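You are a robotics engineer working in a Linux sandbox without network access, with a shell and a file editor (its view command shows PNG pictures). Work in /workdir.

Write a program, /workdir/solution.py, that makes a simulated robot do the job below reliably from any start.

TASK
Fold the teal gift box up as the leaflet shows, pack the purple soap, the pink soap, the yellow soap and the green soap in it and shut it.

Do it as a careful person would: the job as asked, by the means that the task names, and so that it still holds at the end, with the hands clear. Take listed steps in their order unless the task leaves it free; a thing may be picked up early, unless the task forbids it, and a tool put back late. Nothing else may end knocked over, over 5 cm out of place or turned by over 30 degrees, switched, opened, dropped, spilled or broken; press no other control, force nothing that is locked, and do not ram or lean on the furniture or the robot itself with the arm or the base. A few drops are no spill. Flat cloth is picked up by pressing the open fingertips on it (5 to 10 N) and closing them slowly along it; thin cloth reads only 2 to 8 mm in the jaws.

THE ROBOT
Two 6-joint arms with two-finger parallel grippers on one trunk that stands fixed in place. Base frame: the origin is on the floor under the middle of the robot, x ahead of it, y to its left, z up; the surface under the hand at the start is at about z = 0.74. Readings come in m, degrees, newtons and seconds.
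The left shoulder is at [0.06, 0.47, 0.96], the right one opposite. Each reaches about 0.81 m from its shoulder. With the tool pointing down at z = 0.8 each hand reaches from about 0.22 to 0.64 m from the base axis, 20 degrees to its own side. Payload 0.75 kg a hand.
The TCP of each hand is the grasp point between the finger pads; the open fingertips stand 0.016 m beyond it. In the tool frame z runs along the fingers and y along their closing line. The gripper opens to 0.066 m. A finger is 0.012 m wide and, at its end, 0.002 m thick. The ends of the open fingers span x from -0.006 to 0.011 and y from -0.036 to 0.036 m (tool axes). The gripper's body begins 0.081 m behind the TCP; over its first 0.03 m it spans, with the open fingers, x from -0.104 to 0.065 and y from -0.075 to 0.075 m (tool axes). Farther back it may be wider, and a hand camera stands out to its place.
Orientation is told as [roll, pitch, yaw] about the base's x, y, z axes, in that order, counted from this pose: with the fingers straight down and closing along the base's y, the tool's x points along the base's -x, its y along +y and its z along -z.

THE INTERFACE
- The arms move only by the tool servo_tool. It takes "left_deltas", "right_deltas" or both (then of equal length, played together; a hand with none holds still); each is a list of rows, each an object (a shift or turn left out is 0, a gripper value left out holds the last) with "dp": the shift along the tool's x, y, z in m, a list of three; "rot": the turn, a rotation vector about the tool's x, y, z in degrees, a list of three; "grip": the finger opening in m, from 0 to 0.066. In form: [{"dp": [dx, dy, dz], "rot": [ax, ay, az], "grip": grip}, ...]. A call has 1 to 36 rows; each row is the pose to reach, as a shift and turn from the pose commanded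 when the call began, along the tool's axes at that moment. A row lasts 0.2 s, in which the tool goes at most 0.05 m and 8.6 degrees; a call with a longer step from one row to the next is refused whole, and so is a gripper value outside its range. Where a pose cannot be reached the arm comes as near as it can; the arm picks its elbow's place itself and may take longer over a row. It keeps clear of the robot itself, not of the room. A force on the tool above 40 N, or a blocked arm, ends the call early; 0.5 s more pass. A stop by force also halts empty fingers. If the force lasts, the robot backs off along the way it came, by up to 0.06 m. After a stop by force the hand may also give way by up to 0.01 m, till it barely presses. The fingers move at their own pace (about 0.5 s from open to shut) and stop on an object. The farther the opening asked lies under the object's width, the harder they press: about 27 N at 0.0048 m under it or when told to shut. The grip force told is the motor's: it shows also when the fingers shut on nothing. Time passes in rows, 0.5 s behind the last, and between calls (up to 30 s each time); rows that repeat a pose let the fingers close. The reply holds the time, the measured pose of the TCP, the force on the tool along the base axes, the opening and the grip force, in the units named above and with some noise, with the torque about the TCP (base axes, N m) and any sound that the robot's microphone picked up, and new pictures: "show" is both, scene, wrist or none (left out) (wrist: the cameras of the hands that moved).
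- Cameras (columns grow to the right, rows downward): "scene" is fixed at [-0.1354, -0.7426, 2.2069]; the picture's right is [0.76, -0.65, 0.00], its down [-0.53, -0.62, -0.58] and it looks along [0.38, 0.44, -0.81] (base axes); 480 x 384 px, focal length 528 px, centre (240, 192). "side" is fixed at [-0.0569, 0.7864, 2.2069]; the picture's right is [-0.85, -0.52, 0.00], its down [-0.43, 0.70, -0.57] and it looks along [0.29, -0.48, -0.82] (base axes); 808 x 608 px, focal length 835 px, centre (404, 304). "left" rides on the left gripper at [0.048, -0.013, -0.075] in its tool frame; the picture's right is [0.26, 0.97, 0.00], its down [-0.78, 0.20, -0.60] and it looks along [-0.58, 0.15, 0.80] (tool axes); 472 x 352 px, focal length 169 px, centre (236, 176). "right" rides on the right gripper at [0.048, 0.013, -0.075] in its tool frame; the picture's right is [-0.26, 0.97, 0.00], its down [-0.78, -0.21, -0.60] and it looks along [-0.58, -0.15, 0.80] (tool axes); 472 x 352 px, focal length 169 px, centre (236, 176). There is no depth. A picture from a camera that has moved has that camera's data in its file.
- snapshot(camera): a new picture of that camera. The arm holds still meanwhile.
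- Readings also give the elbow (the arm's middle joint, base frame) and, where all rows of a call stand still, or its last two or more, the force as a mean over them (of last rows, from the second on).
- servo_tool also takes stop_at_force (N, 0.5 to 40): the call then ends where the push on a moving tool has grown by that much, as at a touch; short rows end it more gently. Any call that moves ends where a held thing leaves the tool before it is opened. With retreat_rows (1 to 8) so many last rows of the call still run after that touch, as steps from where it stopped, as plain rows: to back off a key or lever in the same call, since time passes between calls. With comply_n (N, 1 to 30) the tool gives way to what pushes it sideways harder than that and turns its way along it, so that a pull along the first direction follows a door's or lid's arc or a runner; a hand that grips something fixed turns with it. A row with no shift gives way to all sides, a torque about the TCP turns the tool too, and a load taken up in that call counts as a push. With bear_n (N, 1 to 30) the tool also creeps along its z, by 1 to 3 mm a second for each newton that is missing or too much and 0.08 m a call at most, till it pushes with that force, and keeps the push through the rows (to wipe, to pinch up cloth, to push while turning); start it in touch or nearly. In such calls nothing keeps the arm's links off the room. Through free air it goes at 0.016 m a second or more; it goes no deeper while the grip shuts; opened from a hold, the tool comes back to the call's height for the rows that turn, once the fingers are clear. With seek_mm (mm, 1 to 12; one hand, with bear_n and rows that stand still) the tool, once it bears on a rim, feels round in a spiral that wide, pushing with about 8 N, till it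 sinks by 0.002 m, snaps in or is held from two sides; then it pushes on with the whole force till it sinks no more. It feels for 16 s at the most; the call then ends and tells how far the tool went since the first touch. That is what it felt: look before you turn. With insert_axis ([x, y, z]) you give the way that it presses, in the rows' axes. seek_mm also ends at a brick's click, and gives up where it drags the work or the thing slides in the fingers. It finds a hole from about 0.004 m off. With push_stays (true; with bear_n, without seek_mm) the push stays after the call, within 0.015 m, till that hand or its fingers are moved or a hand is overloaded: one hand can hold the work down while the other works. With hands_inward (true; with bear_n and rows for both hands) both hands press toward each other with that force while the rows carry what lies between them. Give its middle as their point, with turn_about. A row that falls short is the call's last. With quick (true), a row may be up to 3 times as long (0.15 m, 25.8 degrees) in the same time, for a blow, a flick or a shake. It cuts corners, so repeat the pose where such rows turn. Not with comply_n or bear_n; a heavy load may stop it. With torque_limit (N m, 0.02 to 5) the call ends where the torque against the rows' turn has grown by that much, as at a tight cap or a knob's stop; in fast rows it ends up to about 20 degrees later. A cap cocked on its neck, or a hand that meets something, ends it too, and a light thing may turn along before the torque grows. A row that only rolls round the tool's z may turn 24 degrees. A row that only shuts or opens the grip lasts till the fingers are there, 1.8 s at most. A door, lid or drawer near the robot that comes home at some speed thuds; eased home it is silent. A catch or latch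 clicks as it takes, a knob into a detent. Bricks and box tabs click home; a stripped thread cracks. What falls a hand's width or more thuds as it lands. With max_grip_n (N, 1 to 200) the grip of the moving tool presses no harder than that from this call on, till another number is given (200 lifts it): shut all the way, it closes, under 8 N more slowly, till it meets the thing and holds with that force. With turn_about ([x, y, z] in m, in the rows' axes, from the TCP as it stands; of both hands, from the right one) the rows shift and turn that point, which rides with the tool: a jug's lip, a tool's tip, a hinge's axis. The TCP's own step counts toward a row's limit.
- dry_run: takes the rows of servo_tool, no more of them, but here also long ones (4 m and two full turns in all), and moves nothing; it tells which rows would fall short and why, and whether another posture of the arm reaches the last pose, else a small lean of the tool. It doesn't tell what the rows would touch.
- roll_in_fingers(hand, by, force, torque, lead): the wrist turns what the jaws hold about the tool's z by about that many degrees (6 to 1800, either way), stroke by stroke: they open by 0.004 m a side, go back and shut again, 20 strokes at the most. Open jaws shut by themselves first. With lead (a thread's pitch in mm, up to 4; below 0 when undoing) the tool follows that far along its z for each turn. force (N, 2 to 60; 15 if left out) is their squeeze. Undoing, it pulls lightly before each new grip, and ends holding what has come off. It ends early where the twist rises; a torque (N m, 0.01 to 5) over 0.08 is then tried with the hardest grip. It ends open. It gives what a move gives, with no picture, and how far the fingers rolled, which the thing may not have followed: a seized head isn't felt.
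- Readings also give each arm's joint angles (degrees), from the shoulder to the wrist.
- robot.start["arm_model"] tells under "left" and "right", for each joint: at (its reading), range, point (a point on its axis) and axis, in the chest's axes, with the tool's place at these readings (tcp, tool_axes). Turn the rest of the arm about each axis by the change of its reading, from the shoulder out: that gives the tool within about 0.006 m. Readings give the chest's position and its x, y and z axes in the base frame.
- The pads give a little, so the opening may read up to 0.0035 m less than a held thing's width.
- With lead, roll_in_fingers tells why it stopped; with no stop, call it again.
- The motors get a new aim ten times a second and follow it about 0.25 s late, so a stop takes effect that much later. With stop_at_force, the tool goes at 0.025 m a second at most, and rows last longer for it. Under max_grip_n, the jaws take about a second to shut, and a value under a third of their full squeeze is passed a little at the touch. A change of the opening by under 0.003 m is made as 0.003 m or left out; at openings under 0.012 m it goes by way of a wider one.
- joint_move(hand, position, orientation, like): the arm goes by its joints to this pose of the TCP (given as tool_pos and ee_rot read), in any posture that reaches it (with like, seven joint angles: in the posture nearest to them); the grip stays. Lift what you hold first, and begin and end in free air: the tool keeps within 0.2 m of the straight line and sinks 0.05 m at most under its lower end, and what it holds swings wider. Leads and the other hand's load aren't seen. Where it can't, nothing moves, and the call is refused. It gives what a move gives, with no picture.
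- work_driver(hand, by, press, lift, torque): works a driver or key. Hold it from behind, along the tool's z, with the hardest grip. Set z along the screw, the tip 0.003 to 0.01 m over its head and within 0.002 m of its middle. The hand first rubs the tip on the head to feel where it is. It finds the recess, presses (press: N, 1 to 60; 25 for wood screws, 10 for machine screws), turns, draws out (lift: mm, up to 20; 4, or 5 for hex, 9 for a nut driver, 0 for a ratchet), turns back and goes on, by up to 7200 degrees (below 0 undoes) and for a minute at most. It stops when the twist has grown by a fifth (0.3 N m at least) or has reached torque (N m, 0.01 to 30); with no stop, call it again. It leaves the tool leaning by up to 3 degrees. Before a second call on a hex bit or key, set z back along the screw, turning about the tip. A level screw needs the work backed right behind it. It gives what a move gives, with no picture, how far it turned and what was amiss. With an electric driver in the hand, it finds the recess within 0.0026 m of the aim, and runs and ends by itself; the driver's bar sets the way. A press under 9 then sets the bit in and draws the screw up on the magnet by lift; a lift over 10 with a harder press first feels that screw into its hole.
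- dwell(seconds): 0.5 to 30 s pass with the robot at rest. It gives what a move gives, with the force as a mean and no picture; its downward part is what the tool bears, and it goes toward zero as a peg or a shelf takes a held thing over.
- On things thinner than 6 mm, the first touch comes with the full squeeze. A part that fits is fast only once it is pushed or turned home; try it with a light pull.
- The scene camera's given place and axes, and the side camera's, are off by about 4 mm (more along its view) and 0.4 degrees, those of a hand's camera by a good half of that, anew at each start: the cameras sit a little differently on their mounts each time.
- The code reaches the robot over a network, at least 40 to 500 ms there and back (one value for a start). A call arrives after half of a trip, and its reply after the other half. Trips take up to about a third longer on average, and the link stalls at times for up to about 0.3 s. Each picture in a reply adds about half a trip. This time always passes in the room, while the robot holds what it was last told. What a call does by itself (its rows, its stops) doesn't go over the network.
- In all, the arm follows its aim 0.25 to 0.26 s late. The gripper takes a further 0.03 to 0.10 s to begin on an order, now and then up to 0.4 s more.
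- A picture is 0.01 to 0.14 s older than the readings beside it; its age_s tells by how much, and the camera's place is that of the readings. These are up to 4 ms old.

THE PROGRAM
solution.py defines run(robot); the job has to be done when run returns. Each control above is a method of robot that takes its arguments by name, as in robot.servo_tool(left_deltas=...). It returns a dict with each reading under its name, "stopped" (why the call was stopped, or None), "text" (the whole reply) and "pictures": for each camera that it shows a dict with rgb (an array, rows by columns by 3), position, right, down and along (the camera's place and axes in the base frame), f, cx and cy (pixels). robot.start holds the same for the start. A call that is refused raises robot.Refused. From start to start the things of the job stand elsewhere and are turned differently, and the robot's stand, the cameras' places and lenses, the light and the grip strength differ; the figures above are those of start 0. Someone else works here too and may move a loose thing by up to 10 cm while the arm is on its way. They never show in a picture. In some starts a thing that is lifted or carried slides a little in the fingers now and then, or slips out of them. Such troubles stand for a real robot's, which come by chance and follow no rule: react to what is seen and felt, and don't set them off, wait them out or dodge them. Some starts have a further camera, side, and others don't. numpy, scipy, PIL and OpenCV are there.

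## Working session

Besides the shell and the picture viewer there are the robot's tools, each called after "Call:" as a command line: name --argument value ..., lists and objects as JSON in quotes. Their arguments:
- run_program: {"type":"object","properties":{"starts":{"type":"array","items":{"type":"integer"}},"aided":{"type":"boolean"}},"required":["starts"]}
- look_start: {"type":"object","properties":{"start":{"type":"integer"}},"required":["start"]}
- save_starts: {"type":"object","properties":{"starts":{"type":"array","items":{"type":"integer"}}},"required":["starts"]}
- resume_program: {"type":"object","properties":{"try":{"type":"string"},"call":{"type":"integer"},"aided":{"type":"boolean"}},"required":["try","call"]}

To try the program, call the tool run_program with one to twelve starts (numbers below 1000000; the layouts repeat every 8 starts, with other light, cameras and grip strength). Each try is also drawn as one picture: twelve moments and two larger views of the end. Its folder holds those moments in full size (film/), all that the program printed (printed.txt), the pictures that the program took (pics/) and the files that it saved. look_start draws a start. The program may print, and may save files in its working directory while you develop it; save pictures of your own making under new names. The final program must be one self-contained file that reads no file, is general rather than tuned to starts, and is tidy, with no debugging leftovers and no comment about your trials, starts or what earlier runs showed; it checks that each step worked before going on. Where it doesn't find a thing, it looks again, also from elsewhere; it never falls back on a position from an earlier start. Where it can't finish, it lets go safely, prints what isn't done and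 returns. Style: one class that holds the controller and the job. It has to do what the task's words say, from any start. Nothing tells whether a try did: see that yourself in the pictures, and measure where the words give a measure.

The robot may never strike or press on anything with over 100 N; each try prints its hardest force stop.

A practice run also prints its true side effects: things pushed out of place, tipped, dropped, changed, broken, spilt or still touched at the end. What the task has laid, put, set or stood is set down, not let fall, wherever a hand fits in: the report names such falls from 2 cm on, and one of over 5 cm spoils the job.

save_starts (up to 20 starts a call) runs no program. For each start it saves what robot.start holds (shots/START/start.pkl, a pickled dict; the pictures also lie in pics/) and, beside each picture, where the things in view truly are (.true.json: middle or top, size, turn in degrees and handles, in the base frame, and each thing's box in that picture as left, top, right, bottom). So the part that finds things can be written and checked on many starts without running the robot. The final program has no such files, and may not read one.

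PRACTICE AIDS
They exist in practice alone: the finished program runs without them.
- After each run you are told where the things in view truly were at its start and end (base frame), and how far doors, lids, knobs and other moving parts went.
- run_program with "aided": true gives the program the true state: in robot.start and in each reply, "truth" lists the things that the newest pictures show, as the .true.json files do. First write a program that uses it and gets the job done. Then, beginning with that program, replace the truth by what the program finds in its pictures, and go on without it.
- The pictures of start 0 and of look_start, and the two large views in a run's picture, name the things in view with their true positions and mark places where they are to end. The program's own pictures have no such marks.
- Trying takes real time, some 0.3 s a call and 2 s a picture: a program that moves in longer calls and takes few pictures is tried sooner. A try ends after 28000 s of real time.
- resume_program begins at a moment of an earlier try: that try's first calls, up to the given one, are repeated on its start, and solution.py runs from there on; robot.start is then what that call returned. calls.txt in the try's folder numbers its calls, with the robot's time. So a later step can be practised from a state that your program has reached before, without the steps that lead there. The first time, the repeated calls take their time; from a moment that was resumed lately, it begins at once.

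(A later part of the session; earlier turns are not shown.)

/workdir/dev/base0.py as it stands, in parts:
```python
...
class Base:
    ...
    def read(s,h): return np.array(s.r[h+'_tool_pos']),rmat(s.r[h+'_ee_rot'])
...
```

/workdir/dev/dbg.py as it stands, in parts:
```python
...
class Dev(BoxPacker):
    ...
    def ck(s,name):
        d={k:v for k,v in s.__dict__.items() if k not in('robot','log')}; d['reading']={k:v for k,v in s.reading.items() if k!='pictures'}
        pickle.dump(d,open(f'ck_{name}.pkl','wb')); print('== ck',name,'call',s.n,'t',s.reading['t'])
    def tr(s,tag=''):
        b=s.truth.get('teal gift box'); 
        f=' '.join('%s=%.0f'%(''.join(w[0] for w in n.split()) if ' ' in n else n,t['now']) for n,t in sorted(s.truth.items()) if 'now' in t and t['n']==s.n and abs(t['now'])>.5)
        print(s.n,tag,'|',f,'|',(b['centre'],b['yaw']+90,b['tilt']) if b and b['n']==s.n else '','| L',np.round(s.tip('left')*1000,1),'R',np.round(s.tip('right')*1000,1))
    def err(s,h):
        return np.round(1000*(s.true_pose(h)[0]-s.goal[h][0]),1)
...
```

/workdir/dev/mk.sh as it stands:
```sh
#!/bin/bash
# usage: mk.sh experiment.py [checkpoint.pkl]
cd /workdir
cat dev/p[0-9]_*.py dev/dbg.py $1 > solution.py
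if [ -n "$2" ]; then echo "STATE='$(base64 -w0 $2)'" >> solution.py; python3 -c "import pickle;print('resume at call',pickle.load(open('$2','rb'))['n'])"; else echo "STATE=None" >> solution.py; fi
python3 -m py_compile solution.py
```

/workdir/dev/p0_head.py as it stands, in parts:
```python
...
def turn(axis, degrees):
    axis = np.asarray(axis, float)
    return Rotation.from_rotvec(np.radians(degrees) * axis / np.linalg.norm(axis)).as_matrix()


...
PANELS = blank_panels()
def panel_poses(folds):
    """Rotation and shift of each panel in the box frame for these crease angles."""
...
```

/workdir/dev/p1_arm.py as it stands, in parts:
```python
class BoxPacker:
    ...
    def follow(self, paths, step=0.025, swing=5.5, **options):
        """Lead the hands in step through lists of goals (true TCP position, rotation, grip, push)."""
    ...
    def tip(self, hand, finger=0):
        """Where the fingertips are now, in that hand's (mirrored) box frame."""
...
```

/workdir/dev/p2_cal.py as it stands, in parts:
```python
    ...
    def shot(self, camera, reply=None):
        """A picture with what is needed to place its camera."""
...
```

```bash
cd /workdir; python3 - <<'E'
p='/workdir/dev/dbg.py'; s=open(p).read()
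s=s.replace("    def err(s,h):",'''    def tbox(s):
        A=[[0,0,0]];B=[s.truth['teal gift box']['centre']]
        T=panel_poses({n:t['now'] for n,t in s.truth.items() if 'now' in t})
        mid={'front ear':.1327,'back ear':.1327}
        for n,t in s.truth.items():
            if n in PANELS and t['n']==s.truth['teal gift box']['n'] and n in('left side','right side','front','back'):
                A.append([*PANELS[n][1],0]);B.append(t['pivot'])
        A=np.array(A)[:,:2];B=np.array(B)[:,:2];a=A-A.mean(0);b=B-B.mean(0)
        yaw=np.degrees(np.arctan2((a[:,0]*b[:,1]-a[:,1]*b[:,0]).sum(),(a*b).sum())) if len(A)>2 else s.truth['teal gift box']['yaw']+90
        return np.r_[B.mean(0)-turn(Z,yaw)[:2,:2]@A.mean(0),.74,yaw]
    def sync(s):
        if not hasattr(s,'tdelta'): s.tdelta=s.box-s.tbox()
        s.box=s.tbox()+s.tdelta
    def err(s,h):''')
open(p,'w').write(s)
E
cat > dev/e3.py <<'E'
def main(s):
    P=s.pose; s.sync()
    for lean,F,top,n in((12,4,30,3),(12,8,30,3),(45,8,30,3),(12,8,60,5)):
        s.sync()
        s.follow({'right':[P('right',(0,.03,.03),-90,10)],'left':[P('left',(0,.16,.02),0,lean,grip=.03,finger=1)]},free=True)
        s.follow({'right':[P('right',(0,.03,.004),-90,10),P('right',(0,.03,.004),-90,10,push=(0,0,-14))],'left':[P('left',(0,.157,.003),0,lean,finger=1),P('left',(0,.157,0.0),0,lean,finger=1,push=(0,0,-1))]})
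        def at(a,r,f=0,dz=0): 
            d=np.array([0,np.cos(np.radians(a)),np.sin(np.radians(a))])
            return P('left',np.array([0,.1114,0])+r*d,0,lean+a*.6*(lean<40),finger=1,push=-f*d+dz*Z)
        H=lambda f:P('right',(0,.03,.004),-90,10,push=(0,-f*.7,-14))
        s.follow({'left':[at(0,.0414,0,-1),at(0,.0414,F,-1.5)],'right':[H(0),H(F)]},step=.003); s.tr('in %d %d'%(lean,F)); print(s.tip('left',1))
        s.follow({'left':[at(a,.0414,F) for a in np.arange(1,n+1)*top/n]},step=.03,swing=8,hold=0); s.tr(top); print(s.tip('left',1))
        s.follow({'left':[at(top,.0414),at(top,.05),at(20,.06)],'right':[H(0)]},step=.005); s.tr('off')
        if s.truth['left side']['now']>5: break
    s.shot('left');s.shot('side'); s.ck('a')
E
dev/mk.sh dev/e3.py runs/004_start5/ck_cal.pkl
```

```text
resume at call 8
```

Call:
resume_program --try "004_start5" --call 8 --aided true

```text
start 5: the program ran to its end; ended at 81 s after 22 calls; force stops 0; side effects: gift is still touched; gift front is still touched; picture: runs/009_start5/film.png
truly, at the start (base frame, m): teal gift box middle [0.403, 0.03, 0.741], turned -87.0 degrees; purple soap middle [0.4, 0.305, 0.749], turned -98.0 degrees; teal gift box inside top [0.404, 0.03, 0.743], turned -87.0 degrees; pink soap middle [0.583, 0.272, 0.749], turned -66.0 degrees; yellow soap middle [0.308, -0.215, 0.749], turned -73.0 degrees; green soap middle [0.587, -0.198, 0.749], turned -85.0 degrees; teal gift box right front ear middle [0.329, -0.106, 0.741], turned to 0.0 degrees (shut 90.0, open 0.0); teal gift box right side middle [0.41, -0.102, 0.741], turned to 0.0 degrees (shut 90.0, open 0.0); teal gift box left side middle [0.395, 0.162, 0.741], turned to 0.0 degrees (shut 90.0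, open 0.0); teal gift box left front ear middle [0.314, 0.157, 0.741], turned to 0.0 degrees (shut 90.0, open 0.0); teal gift box front wall middle [0.323, 0.025, 0.741], turned to -0.0 degrees (shut 90.0, open 0.0); teal gift box wall top middle [0.299, 0.024, 0.741], turned to -0.0 degrees (shut 90.0, open 0.0); teal gift box left back ear middle [0.474, 0.166, 0.741], turned to 0.0 degrees (shut 90.0, open 0.0); teal gift box right back ear middle [0.489, -0.097, 0.741], turned to 0.0 degrees (shut 90.0, open 0.0); teal gift box inner wall middle [0.276, 0.023, 0.741], turned to -0.0 degrees (shut 90.0, open 0.0); teal gift box back wall middle [0.482, 0.034, 0.741], turned to -0.0 degrees (shut 90.0, open 0.0)
truly, at the end (base frame, m): teal gift box middle [0.419, -0.026, 0.741], turned -83.0 degrees; purple soap middle [0.4, 0.305, 0.749], turned -98.0 degrees; teal gift box inside top [0.421, -0.026, 0.743], turned -83.0 degrees; pink soap middle [0.583, 0.272, 0.749], turned -66.0 degrees; yellow soap middle [0.308, -0.215, 0.749], turned -73.0 degrees; green soap middle [0.587, -0.198, 0.749], turned -85.0 degrees; teal gift box front wall middle [0.34, -0.036, 0.741], turned to -0.0 degrees (shut 90.0, open 0.0); teal gift box left side middle [0.403, 0.105, 0.742], turned to 0.6 degrees (shut 90.0, open 0.0); teal gift box wall top middle [0.316, -0.039, 0.742], turned to 0.0 degrees (shut 90.0, open 0.0); teal gift box left front ear middle [0.322, 0.095, 0.742], turned to 0.0 degrees (shut 90.0, open 0.0); teal gift box inner wall middle [0.293, -0.042, 0.742], turned to 0.0 degrees (shut 90.0, open 0.0); teal gift box left back ear middle [0.482, 0.114, 0.742], turned to 0.0 degrees (shut 90.0, open 0.0); teal gift box back wall middle [0.498, -0.017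, 0.742], turned to 0.0 degrees (shut 90.0, open 0.0); teal gift box right side middle [0.435, -0.157, 0.742], turned to 0.0 degrees (shut 90.0, open 0.0); teal gift box right front ear middle [0.354, -0.167, 0.742], turned to 0.0 degrees (shut 90.0, open 0.0); teal gift box right back ear middle [0.514, -0.147, 0.742], turned to 0.0 degrees (shut 90.0, open 0.0)
truly, parts that move: teal gift box right front ear turns from 90 (shut) to 0 (open) degrees: 0 at the start, 0 to 0 on the way, 0 at the end; teal gift box right side turns from 90 (shut) to 0 (open) degrees: 0 at the start, 0 to 0 on the way, 0 at the end; teal gift box left side turns from 90 (shut) to 0 (open) degrees: 0 at the start, 0 to 1.3 on the way, 0.6 at the end; teal gift box left front ear turns from 90 (shut) to 0 (open) degrees: 0 at the start, 0 to 0 on the way, 0 at the end; teal gift box front wall turns from 90 (shut) to 0 (open) degrees: -0 at the start, -0 to -0 on the way, -0 at the end; teal gift box wall top turns from 90 (shut) to 0 (open) degrees: -0 at the start, -0 to -0 on the way, 0 at the end; teal gift box left back ear turns from 90 (shut) to 0 (open) degrees: 0 at the start, 0 to 0 on the way, 0 at the end; teal gift box right back ear turns from 90 (shut) to 0 (open) degrees: 0 at the start, 0 to 0 on the way, 0 at the end
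11 in 12 4 |  | ([0.402, 0.03, 0.741], 3.0, 0) | L [ -0.  136.7   3.9] R [ 0.9 31.1  3.5]
[0.     0.1519 0.0006]
12 30 | ls=1 | ([0.402, 0.03, 0.741], 3.0, 0) | L [ -7.5 126.6  27.5] R [ 0.7 30.4  3.5]
[-0.0072  0.1398  0.0199]
13 off | ls=1 | ([0.402, 0.03, 0.741], 3.0, 0) | L [  0.  154.9  26.2] R [ 0.9 30.7  3.2]
16 in 12 8 | ls=1 | ([0.398, 0.008, 0.742], 6.0, 0) | L [-14.1 118.    5.2] R [-16.7  14.6   4.1]
[-0.0137  0.1327  0.0018]
17 30 | ls=1 | ([0.398, 0.007, 0.742], 6.0, 0) | L [-16.9 117.8  26.6] R [-21.7  10.6   4.2]
[-0.0164  0.1308  0.019 ]
18 off | ls=1 | ([0.398, 0.006, 0.741], 6.0, 0) | L [ -0.9 154.5  26. ] R [-20.6  13.9   3.3]
21 in 45 8 | ls=1 | ([0.407, -0.01, 0.742], 6.0, 0) | L [-17.2 123.9  15. ] R [-21.3   9.1   4.2]
[-0.0168  0.1345  0.0041]
22 30 | ls=1 | ([0.407, -0.01, 0.742], 6.0, 0) | L [-16.2 122.9  30.6] R [-21.1   9.3   4.1]
[-0.0158  0.1335  0.0198]
23 off | ls=1 | ([0.408, -0.011, 0.741], 6.0, 0) | L [ -1.  157.2  30.2] R [-19.3  12.5   3.5]
26 in 12 8 | ls=1 | ([0.418, -0.025, 0.742], 7.0, 0) | L [-14.6 117.3   7.6] R [-14.2  15.    4.2]
[-0.0142  0.132   0.0041]
27 60 | ls=1 | ([0.418, -0.025, 0.742], 7.0, 0) | L [-12.1 118.9  39.4] R [-21.3   8.4   4.2]
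[-0.0118  0.1294  0.0284]
28 off | ls=1 | ([0.419, -0.026, 0.741], 7.0, 0) | L [ -0.1 154.2  26.5] R [-17.2  13.5   3. ]
== ck a call 30 t 80.2
```

```bash
cd /workdir; ls; ls dev runs
```

```text
__pycache__
dev
pics
runs
shots
solution.py
start0
dev:
base0.py
calan.py
calfit.py
dbg.py
e1.py
e2.py
e3.py
e4.py
fing.py
fingba.py
kin.py
mk.sh
model.py
p0_head.py
p1_arm.py
p2_cal.py
p3_job.py
stiff.py
stiff2.py
stiff3.py

runs:
002_start2
003_start5
004_start5
005_start5
006_start5
007_start5
008_start5
009_start5
```

```bash
cd /workdir/dev; cat p0_head.py p1_arm.py
```

```text
import cv2
import numpy as np
from scipy.ndimage import map_coordinates
from scipy.optimize import least_squares
from scipy.spatial.transform import Rotation

HANDS = ("left", "right")
SIGN = {"left": 1, "right": -1}
OTHER = {"left": "right", "right": "left"}
X, Y, Z = np.eye(3)
DOWN = np.diag([-1.0, 1.0, -1.0])  # tool axes at roll, pitch, yaw = 0
TIP = np.array([0.0015, 0.0, 0.016])  # middle of the fingertips, tool frame
OPEN = 0.066
CARD = 0.003
STIFFNESS = np.array([0.75, 4.8, 5.0, 0.5, 0.9, 0.2])  # of the joints, N m per degree

# Silhouette edges of the +y finger (tool frame, y counted from the jaw face).
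FINGER_EDGES = np.array([
    [[-0.0012, 0.0001, 0.0160], [-0.0204, 0.0054, -0.0366]],
    [[-0.0018, 0.0002, 0.0150], [0.0040, 0.0001, 0.0165]],
    [[0.0074, 0.0034, 0.0186], [0.0174, 0.0222, -0.0284]],
    [[-0.0186, 0.0079, -0.0590], [-0.0186, 0.0079, -0.0694]]])


def turn(axis, degrees):
    axis = np.asarray(axis, float)
    return Rotation.from_rotvec(np.radians(degrees) * axis / np.linalg.norm(axis)).as_matrix()


def from_vector(vector):
    return Rotation.from_rotvec(vector).as_matrix()


def to_vector(matrix):
    return Rotation.from_matrix(matrix).as_rotvec()


def mirrored(points):
    return [(x, -y) for x, y in points[::-1]]


def blank_panels():
    """The cut pattern in the box frame (x toward the lid, y to the left):
    name -> (parent, point on the crease, crease axis, outline)."""
    def whole(half):
        return half + mirrored(half)

    panels = {
        "base": (None, None, None, whole([(-0.0592, 0.1114), (0.0592, 0.1114)])),
        "front": ("base", (-0.0592, 0), Y, whole([(-0.1002, 0.1114), (-0.0592, 0.1114)])),
        "top": ("front", (-0.1002, 0), Y, whole([(-0.1069, 0.109), (-0.1002, 0.109)])),
        "inner": ("top", (-0.1069, 0), Y, whole([(-0.145, 0.1067), (-0.1069, 0.109)])),
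        "back": ("base", (0.0592, 0), -Y, whole([(0.0592, 0.1114), (0.1003, 0.1114)])),
        "lid": ("back", (0.1003, 0), -Y, whole([(0.1003, 0.108), (0.2087, 0.108)])),
        "tuck": ("lid", (0.2087, 0), -Y, whole([(0.2087, 0.1017), (0.2407, 0.091)]))}
    for hand, sign in SIGN.items():
        put = list if sign > 0 else mirrored
        side = hand + " side"
        ear = [(0.0557, 0.1145), (0.0557, 0.151), (0.086, 0.151), (0.106, 0.140), (0.106, 0.1145)]
        panels[side] = ("base", (0, sign * 0.1114), sign * X, put(
            [(-0.0557, 0.1114), (-0.0557, 0.1528), (0.0557, 0.1528), (0.0557, 0.1114)]))
        panels[hand + " front ear"] = (side, (-0.0557, 0), Y, put([(-x, y) for x, y in ear[::-1]]))
        panels[hand + " back ear"] = (side, (0.0557, 0), -Y, put(ear))
        panels[hand + " wing"] = ("lid", (0, sign * 0.107), sign * X, put(
            [(0.106, 0.107), (0.1123, 0.121), (0.1267, 0.1317), (0.1443, 0.140),
             (0.189, 0.140), (0.2017, 0.107)]))
    return panels


PANELS = blank_panels()


def panel_poses(folds):
    """Rotation and shift of each panel in the box frame for these crease angles."""
    poses = {}
    for name, (parent, point, axis, _) in PANELS.items():
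        if parent is None:
            poses[name] = (np.eye(3), np.zeros(3))
            continue
        rotation = turn(axis, folds.get(name, 0.0))
        pivot = np.array([*point, CARD / 2])
        outer, shift = poses[parent]
        poses[name] = (outer @ rotation, outer @ (pivot - rotation @ pivot) + shift)
    return poses


def project(view, points):
    local = (points - view["position"]) @ view["axes"].T
    depth = np.maximum(local[..., 2:], 1e-3)
    return view["centre"] + view["f"] * local[..., :2] / depth


def on_level(view, pixels, height):
    rays = np.concatenate([(pixels - view["centre"]) / view["f"], np.ones_like(pixels[..., :1])], -1)
    rays = rays @ view["axes"]
    return view["position"] + rays * (height - view["position"][2]) / np.minimum(rays[..., 2:], -1e-3)


def profiles(image, pixels, normals, offsets):
    """The image sampled along a short line through each pixel."""
    at = pixels[:, None] + offsets[None, :, None] * normals[:, None] - 0.5
    return map_coordinates(image, [at[..., 1], at[..., 0]], order=1, cval=np.nan)


def peaks(score, offsets):
    """Height and sub-sample place of each row's highest peak."""
    rows = np.arange(len(score))
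    best = score.argmax(1)
    inner = np.clip(best, 2, score.shape[1] - 3)
    height = score[rows, best] * (best == inner)
    near = np.arange(-2, 3)
    weight = np.maximum(score[rows[:, None], inner[:, None] + near] - 0.6 * height[:, None], 1e-9)
    return height, (weight * offsets[inner[:, None] + near]).sum(1) / weight.sum(1)


def soften(residual, scale):
    """Residuals whose squares give a Cauchy loss."""
    return np.sign(residual) * scale * np.sqrt(np.log1p((residual / scale) ** 2))


class Trouble(Exception):
    """A step of the job did not work."""


class BoxPacker:
    def __init__(self, robot):
        self.robot = robot
        self.reading = robot.start
        self.chain = {hand: self.load_chain(robot.start["arm_model"][hand]) for hand in HANDS}
        self.offset = {hand: np.zeros(6) for hand in HANDS}  # true minus read joint angles
        self.mount = {hand: np.zeros(6) for hand in HANDS}  # hand camera's error on its mount
        self.grip = {hand: robot.start[hand + "_gripper_width"] for hand in HANDS}
        self.aim, self.command, self.heading, self.goal = {}, {}, {}, {}
        self.lag_data = {hand: [] for hand in HANDS}
        self.lag = {hand: self.fit_lag(hand) for hand in HANDS}
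        self.trim = {hand: np.zeros(6) for hand in HANDS}
        for hand in HANDS:
            self.resync(hand)
        self.box = np.zeros(4)  # x, y, z of the floor panel's middle, and its yaw
        self.bias = {hand: np.zeros(3) for hand in HANDS}  # where a hand sees the box, less self.box
        self.folds = {}

    # ---- arm kinematics ----

    def load_chain(self, model):
        used = [0, 1, 3, 4, 5, 6]
        chest = np.array(self.reading["chest position"])
        axis = np.array(model["axis"])[used]
        return {"at": np.array(model["at"])[used], "range": np.array(model["range"])[used],
                "point": np.array(model["point"])[used] + chest,
                "axis": axis / np.linalg.norm(axis, axis=1)[:, None],
                "tcp": np.array(model["tcp"]) + chest,
                "tool": Rotation.from_matrix(np.array(model["tool_axes"]).T).as_matrix()}

    def links(self, hand, joints):
        """TCP, tool axes, and a point and the axis of each joint."""
        chain = self.chain[hand]
        turns = from_vector(chain["axis"] * np.radians(joints - chain["at"])[:, None])
        rotation, shift, points, axes = np.eye(3), np.zeros(3), [], []
        for point, axis, local in zip(chain["point"], chain["axis"], turns):
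            points.append(rotation @ point + shift)
            axes.append(rotation @ axis)
            shift = rotation @ (point - local @ point) + shift
            rotation = rotation @ local
        return rotation @ chain["tcp"] + shift, rotation @ chain["tool"], np.array(points), np.array(axes)

    def solve_joints(self, hand, position, rotation, seed):
        """Joint angles near the seed for a TCP pose, and whether the arm can take them."""
        joints = np.array(seed, float)
        for _ in range(60):
            at, tool, points, axes = self.links(hand, joints)
            error = np.r_[position - at, to_vector(rotation @ tool.T)]
            if np.abs(error).max() < 1e-5:
                break
            jacobian = np.vstack([np.cross(axes, at - points).T, axes.T])
            step = np.degrees(np.linalg.solve(jacobian.T @ jacobian + 1e-6 * np.eye(6), jacobian.T @ error))
            joints += step * min(1.0, 15.0 / np.abs(step).max())
        low, high = self.chain[hand]["range"].T
        inside = np.all(joints > low + 3) and np.all(joints < high - 3) and joints[2] > 20
        return joints, bool(inside and np.abs(error).max() < 1e-3)

    def read_pose(self, hand):
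        rotation = Rotation.from_euler("xyz", self.reading[hand + "_ee_rot"], degrees=True).as_matrix()
        return np.array(self.reading[hand + "_tool_pos"]), rotation @ DOWN

    def read_joints(self, hand):
        coarse = np.array(self.reading[hand + "_joint angles"])[[0, 1, 3, 4, 5, 6]]
        return self.solve_joints(hand, *self.read_pose(hand), coarse)[0]

    def true_pose(self, hand, joints=None):
        joints = self.read_joints(hand) if joints is None else joints
        return self.links(hand, joints + self.offset[hand])[:2]

    # ---- soft joints: sag and friction are learned and fed forward ----

    def lag_terms(self, hand, joints, heading):
        """Per joint: its gravity load, the way it last moved, and a constant."""
        at, tool, points, axes = self.links(hand, joints)
        masses = [(1, 0.8, 0.3 * points[1] + 0.7 * points[2]), (2, 0.32, 0.4 * points[2] + 0.6 * points[3]),
                  (3, 0.41, 0.3 * points[3] + 0.7 * points[4]), (4, 0.12, 0.5 * (points[4] + points[5])),
                  (5, 0.75, at + tool @ [-0.012, 0, -0.105])]
        load = np.zeros(6)
        for last, mass, centre in masses:
            arm = np.cross(centre - points[:last + 1], -9.81 * mass * Z)
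            load[:last + 1] += (arm * axes[:last + 1]).sum(1)
        return np.stack([load, -heading, np.ones(6)], 1)

    def fit_lag(self, hand):
        prior = np.array([[0, 0.1, 0], [0.14, 0.75, 0], [0.11, 0.4, 0], [0, 0.15, 0], [0, 0.15, 0], [0, 0.15, 0]])
        spread = np.array([[0.01, 0.1, 0.2], [0.05, 0.3, 0.5], [0.05, 0.2, 0.3],
                           [0.2, 0.1, 0.2], [0.2, 0.1, 0.2], [0.01, 0.1, 0.2]])
        fitted = []
        for j in range(6):
            rows = [terms[j] / 0.15 for terms, _ in self.lag_data[hand][-25:]]
            values = [lag[j] / 0.15 for _, lag in self.lag_data[hand][-25:]]
            rows += list(np.diag(1 / spread[j]))
            values += list(prior[j] / spread[j])
            fitted.append(np.linalg.lstsq(np.array(rows), np.array(values), rcond=None)[0])
        return np.array(fitted)

    def resync(self, hand):
        """Start afresh from the measured pose, as the robot does after a stop."""
        self.aim[hand] = self.read_joints(hand)
        self.command[hand] = self.links(hand, self.aim[hand])[:2]
        self.heading[hand] = np.zeros(6)
        self.trim[hand] = np.zeros(6)
        self.rebase(hand)

    def call(self, control, **arguments):
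        reply = getattr(self.robot, control)(**arguments)
        if control != "snapshot":
            self.reading = reply
        return reply

    def play(self, tracks, hold=1, show="none", free=False):
        """Run both hands' lists of (read joint angles, grip), one row each."""
        commands = {}
        for hand, track in tracks.items():
            commands[hand] = []
            for joints, grip in track:
                self.heading[hand] = np.clip(self.heading[hand] + (joints - self.aim[hand]) / 0.08, -1, 1)
                self.aim[hand], self.grip[hand] = joints, grip
                lag = (self.lag_terms(hand, joints, self.heading[hand]) * self.lag[hand]).sum(1)
                commands[hand].append((*self.links(hand, joints - lag - self.trim[hand])[:2], grip))
            commands[hand] += commands[hand][-1:] * hold
        count = len(next(iter(commands.values())))
        for first in range(0, count, 36):
            rows = {}
            for hand, poses in commands.items():
                origin, axes = self.command[hand]
                rows[hand + "_deltas"] = [
                    {"dp": (axes.T @ (position - origin)).tolist(),
                     "rot": np.degrees(to_vector(axes.T @ rotation)).tolist(), "grip": float(grip)}
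                    for position, rotation, grip in poses[first:first + 36]]
            reply = self.call("servo_tool", show=show if first + 36 >= count else "none", **rows)
            for hand, poses in commands.items():
                self.command[hand] = poses[first:first + 36][-1][:2]
            if reply["stopped"] or "out of reach" in reply["text"]:
                for hand in commands:
                    self.resync(hand)
                raise Trouble("the arm was stopped: " + str(reply["stopped"] or "out of reach"))
        if free:
            for hand in tracks:
                self.learn_lag(hand)
        return reply

    def learn_lag(self, hand):
        joints = self.read_joints(hand)
        lag = joints - self.solve_joints(hand, *self.command[hand], joints)[0]
        if np.abs(lag).max() < 4:
            self.lag_data[hand].append((self.lag_terms(hand, joints, self.heading[hand]), lag))
            self.lag[hand] = self.fit_lag(hand)

    def give(self, hand, joints, force):
        """By how much the joints give when the fingertips push with this force."""
        at, tool, points, axes = self.links(hand, joints)
        return np.cross(axes, at + tool @ TIP - points) @ force / STIFFNESS

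    def follow(self, paths, step=0.025, swing=5.5, **options):
        """Lead the hands in step through lists of goals (true TCP position, rotation, grip, push)."""
        length = max(len(path) for path in paths.values())
        last = {hand: self.goal[hand] for hand in paths}
        tracks = {hand: [] for hand in paths}
        for index in range(length):
            goals = {hand: path[min(index, len(path) - 1)] for hand, path in paths.items()}
            tips = {hand: (last[hand][0] + last[hand][1] @ TIP, goals[hand][0] + goals[hand][1] @ TIP) for hand in paths}
            turns = {hand: to_vector(last[hand][1].T @ goals[hand][1]) for hand in paths}
            count = 1 + int(max(max(np.linalg.norm(tips[hand][1] - tips[hand][0]) / step,
                                    np.degrees(np.linalg.norm(turns[hand])) / swing,
                                    np.linalg.norm(goals[hand][3] - last[hand][3]) / 2.1) for hand in paths))
            for hand, (position, rotation, grip, push) in goals.items():
                _, from_rotation, from_grip, from_push, joints = last[hand]
                grip = from_grip if grip is None else grip
                for part in np.arange(1, count + 1) / count:
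                    axes = from_rotation @ from_vector(turns[hand] * part)
                    tip = tips[hand][0] + (tips[hand][1] - tips[hand][0]) * part
                    joints, possible = self.solve_joints(hand, tip - axes @ TIP, axes, joints)
                    if not possible:
                        raise Trouble("the %s hand cannot reach %s" % (hand, np.round(position, 3)))
                    give = self.give(hand, joints, from_push + (push - from_push) * part)
                    tracks[hand].append((joints - self.offset[hand] + give, from_grip + (grip - from_grip) * part))
                last[hand] = (position, rotation, grip, push, joints)
        self.goal.update(last)
        return self.play(tracks, **options)

    def rebase(self, hand):
        """Take the joints' present aim as the goal to go on from."""
        joints = self.aim[hand] + self.offset[hand]
        self.goal[hand] = (*self.links(hand, joints)[:2], self.grip[hand], np.zeros(3), joints)

    # ---- poses in the box frame, given for the left hand and mirrored for the right ----

    def box_frame(self, hand=None):
        return turn(Z, self.box[3]), self.box[:3] + (self.bias[hand] if hand else 0)

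    def pose(self, hand, tip, yaw=-90.0, lean=0.0, toward=90.0, grip=None, finger=0, push=(0, 0, 0)):
        """The TCP pose that puts the fingertips' middle (or finger +1 or -1) at tip. The tool
        is turned by yaw, then its wrist leans by lean toward that compass direction."""
        mirror = np.diag([1.0, SIGN[hand], 1.0])
        rotation = turn(turn(Z, toward) @ Y, lean) @ turn(Z, yaw) @ DOWN
        width = self.grip[hand] if grip is None else grip
        position = np.asarray(tip, float) - rotation @ (TIP + finger * width / 2 * Y)
        axes, origin = self.box_frame(hand)
        return origin + axes @ mirror @ position, axes @ mirror @ rotation @ mirror, grip, axes @ mirror @ push

    def tip(self, hand, finger=0):
        """Where the fingertips are now, in that hand's (mirrored) box frame."""
        position, rotation = self.true_pose(hand)
        width = self.reading[hand + "_gripper_width"]
        point = position + rotation @ (TIP + SIGN[hand] * finger * width / 2 * Y)
        axes, origin = self.box_frame(hand)
        return axes.T @ (point - origin) * [1, SIGN[hand], 1]
```

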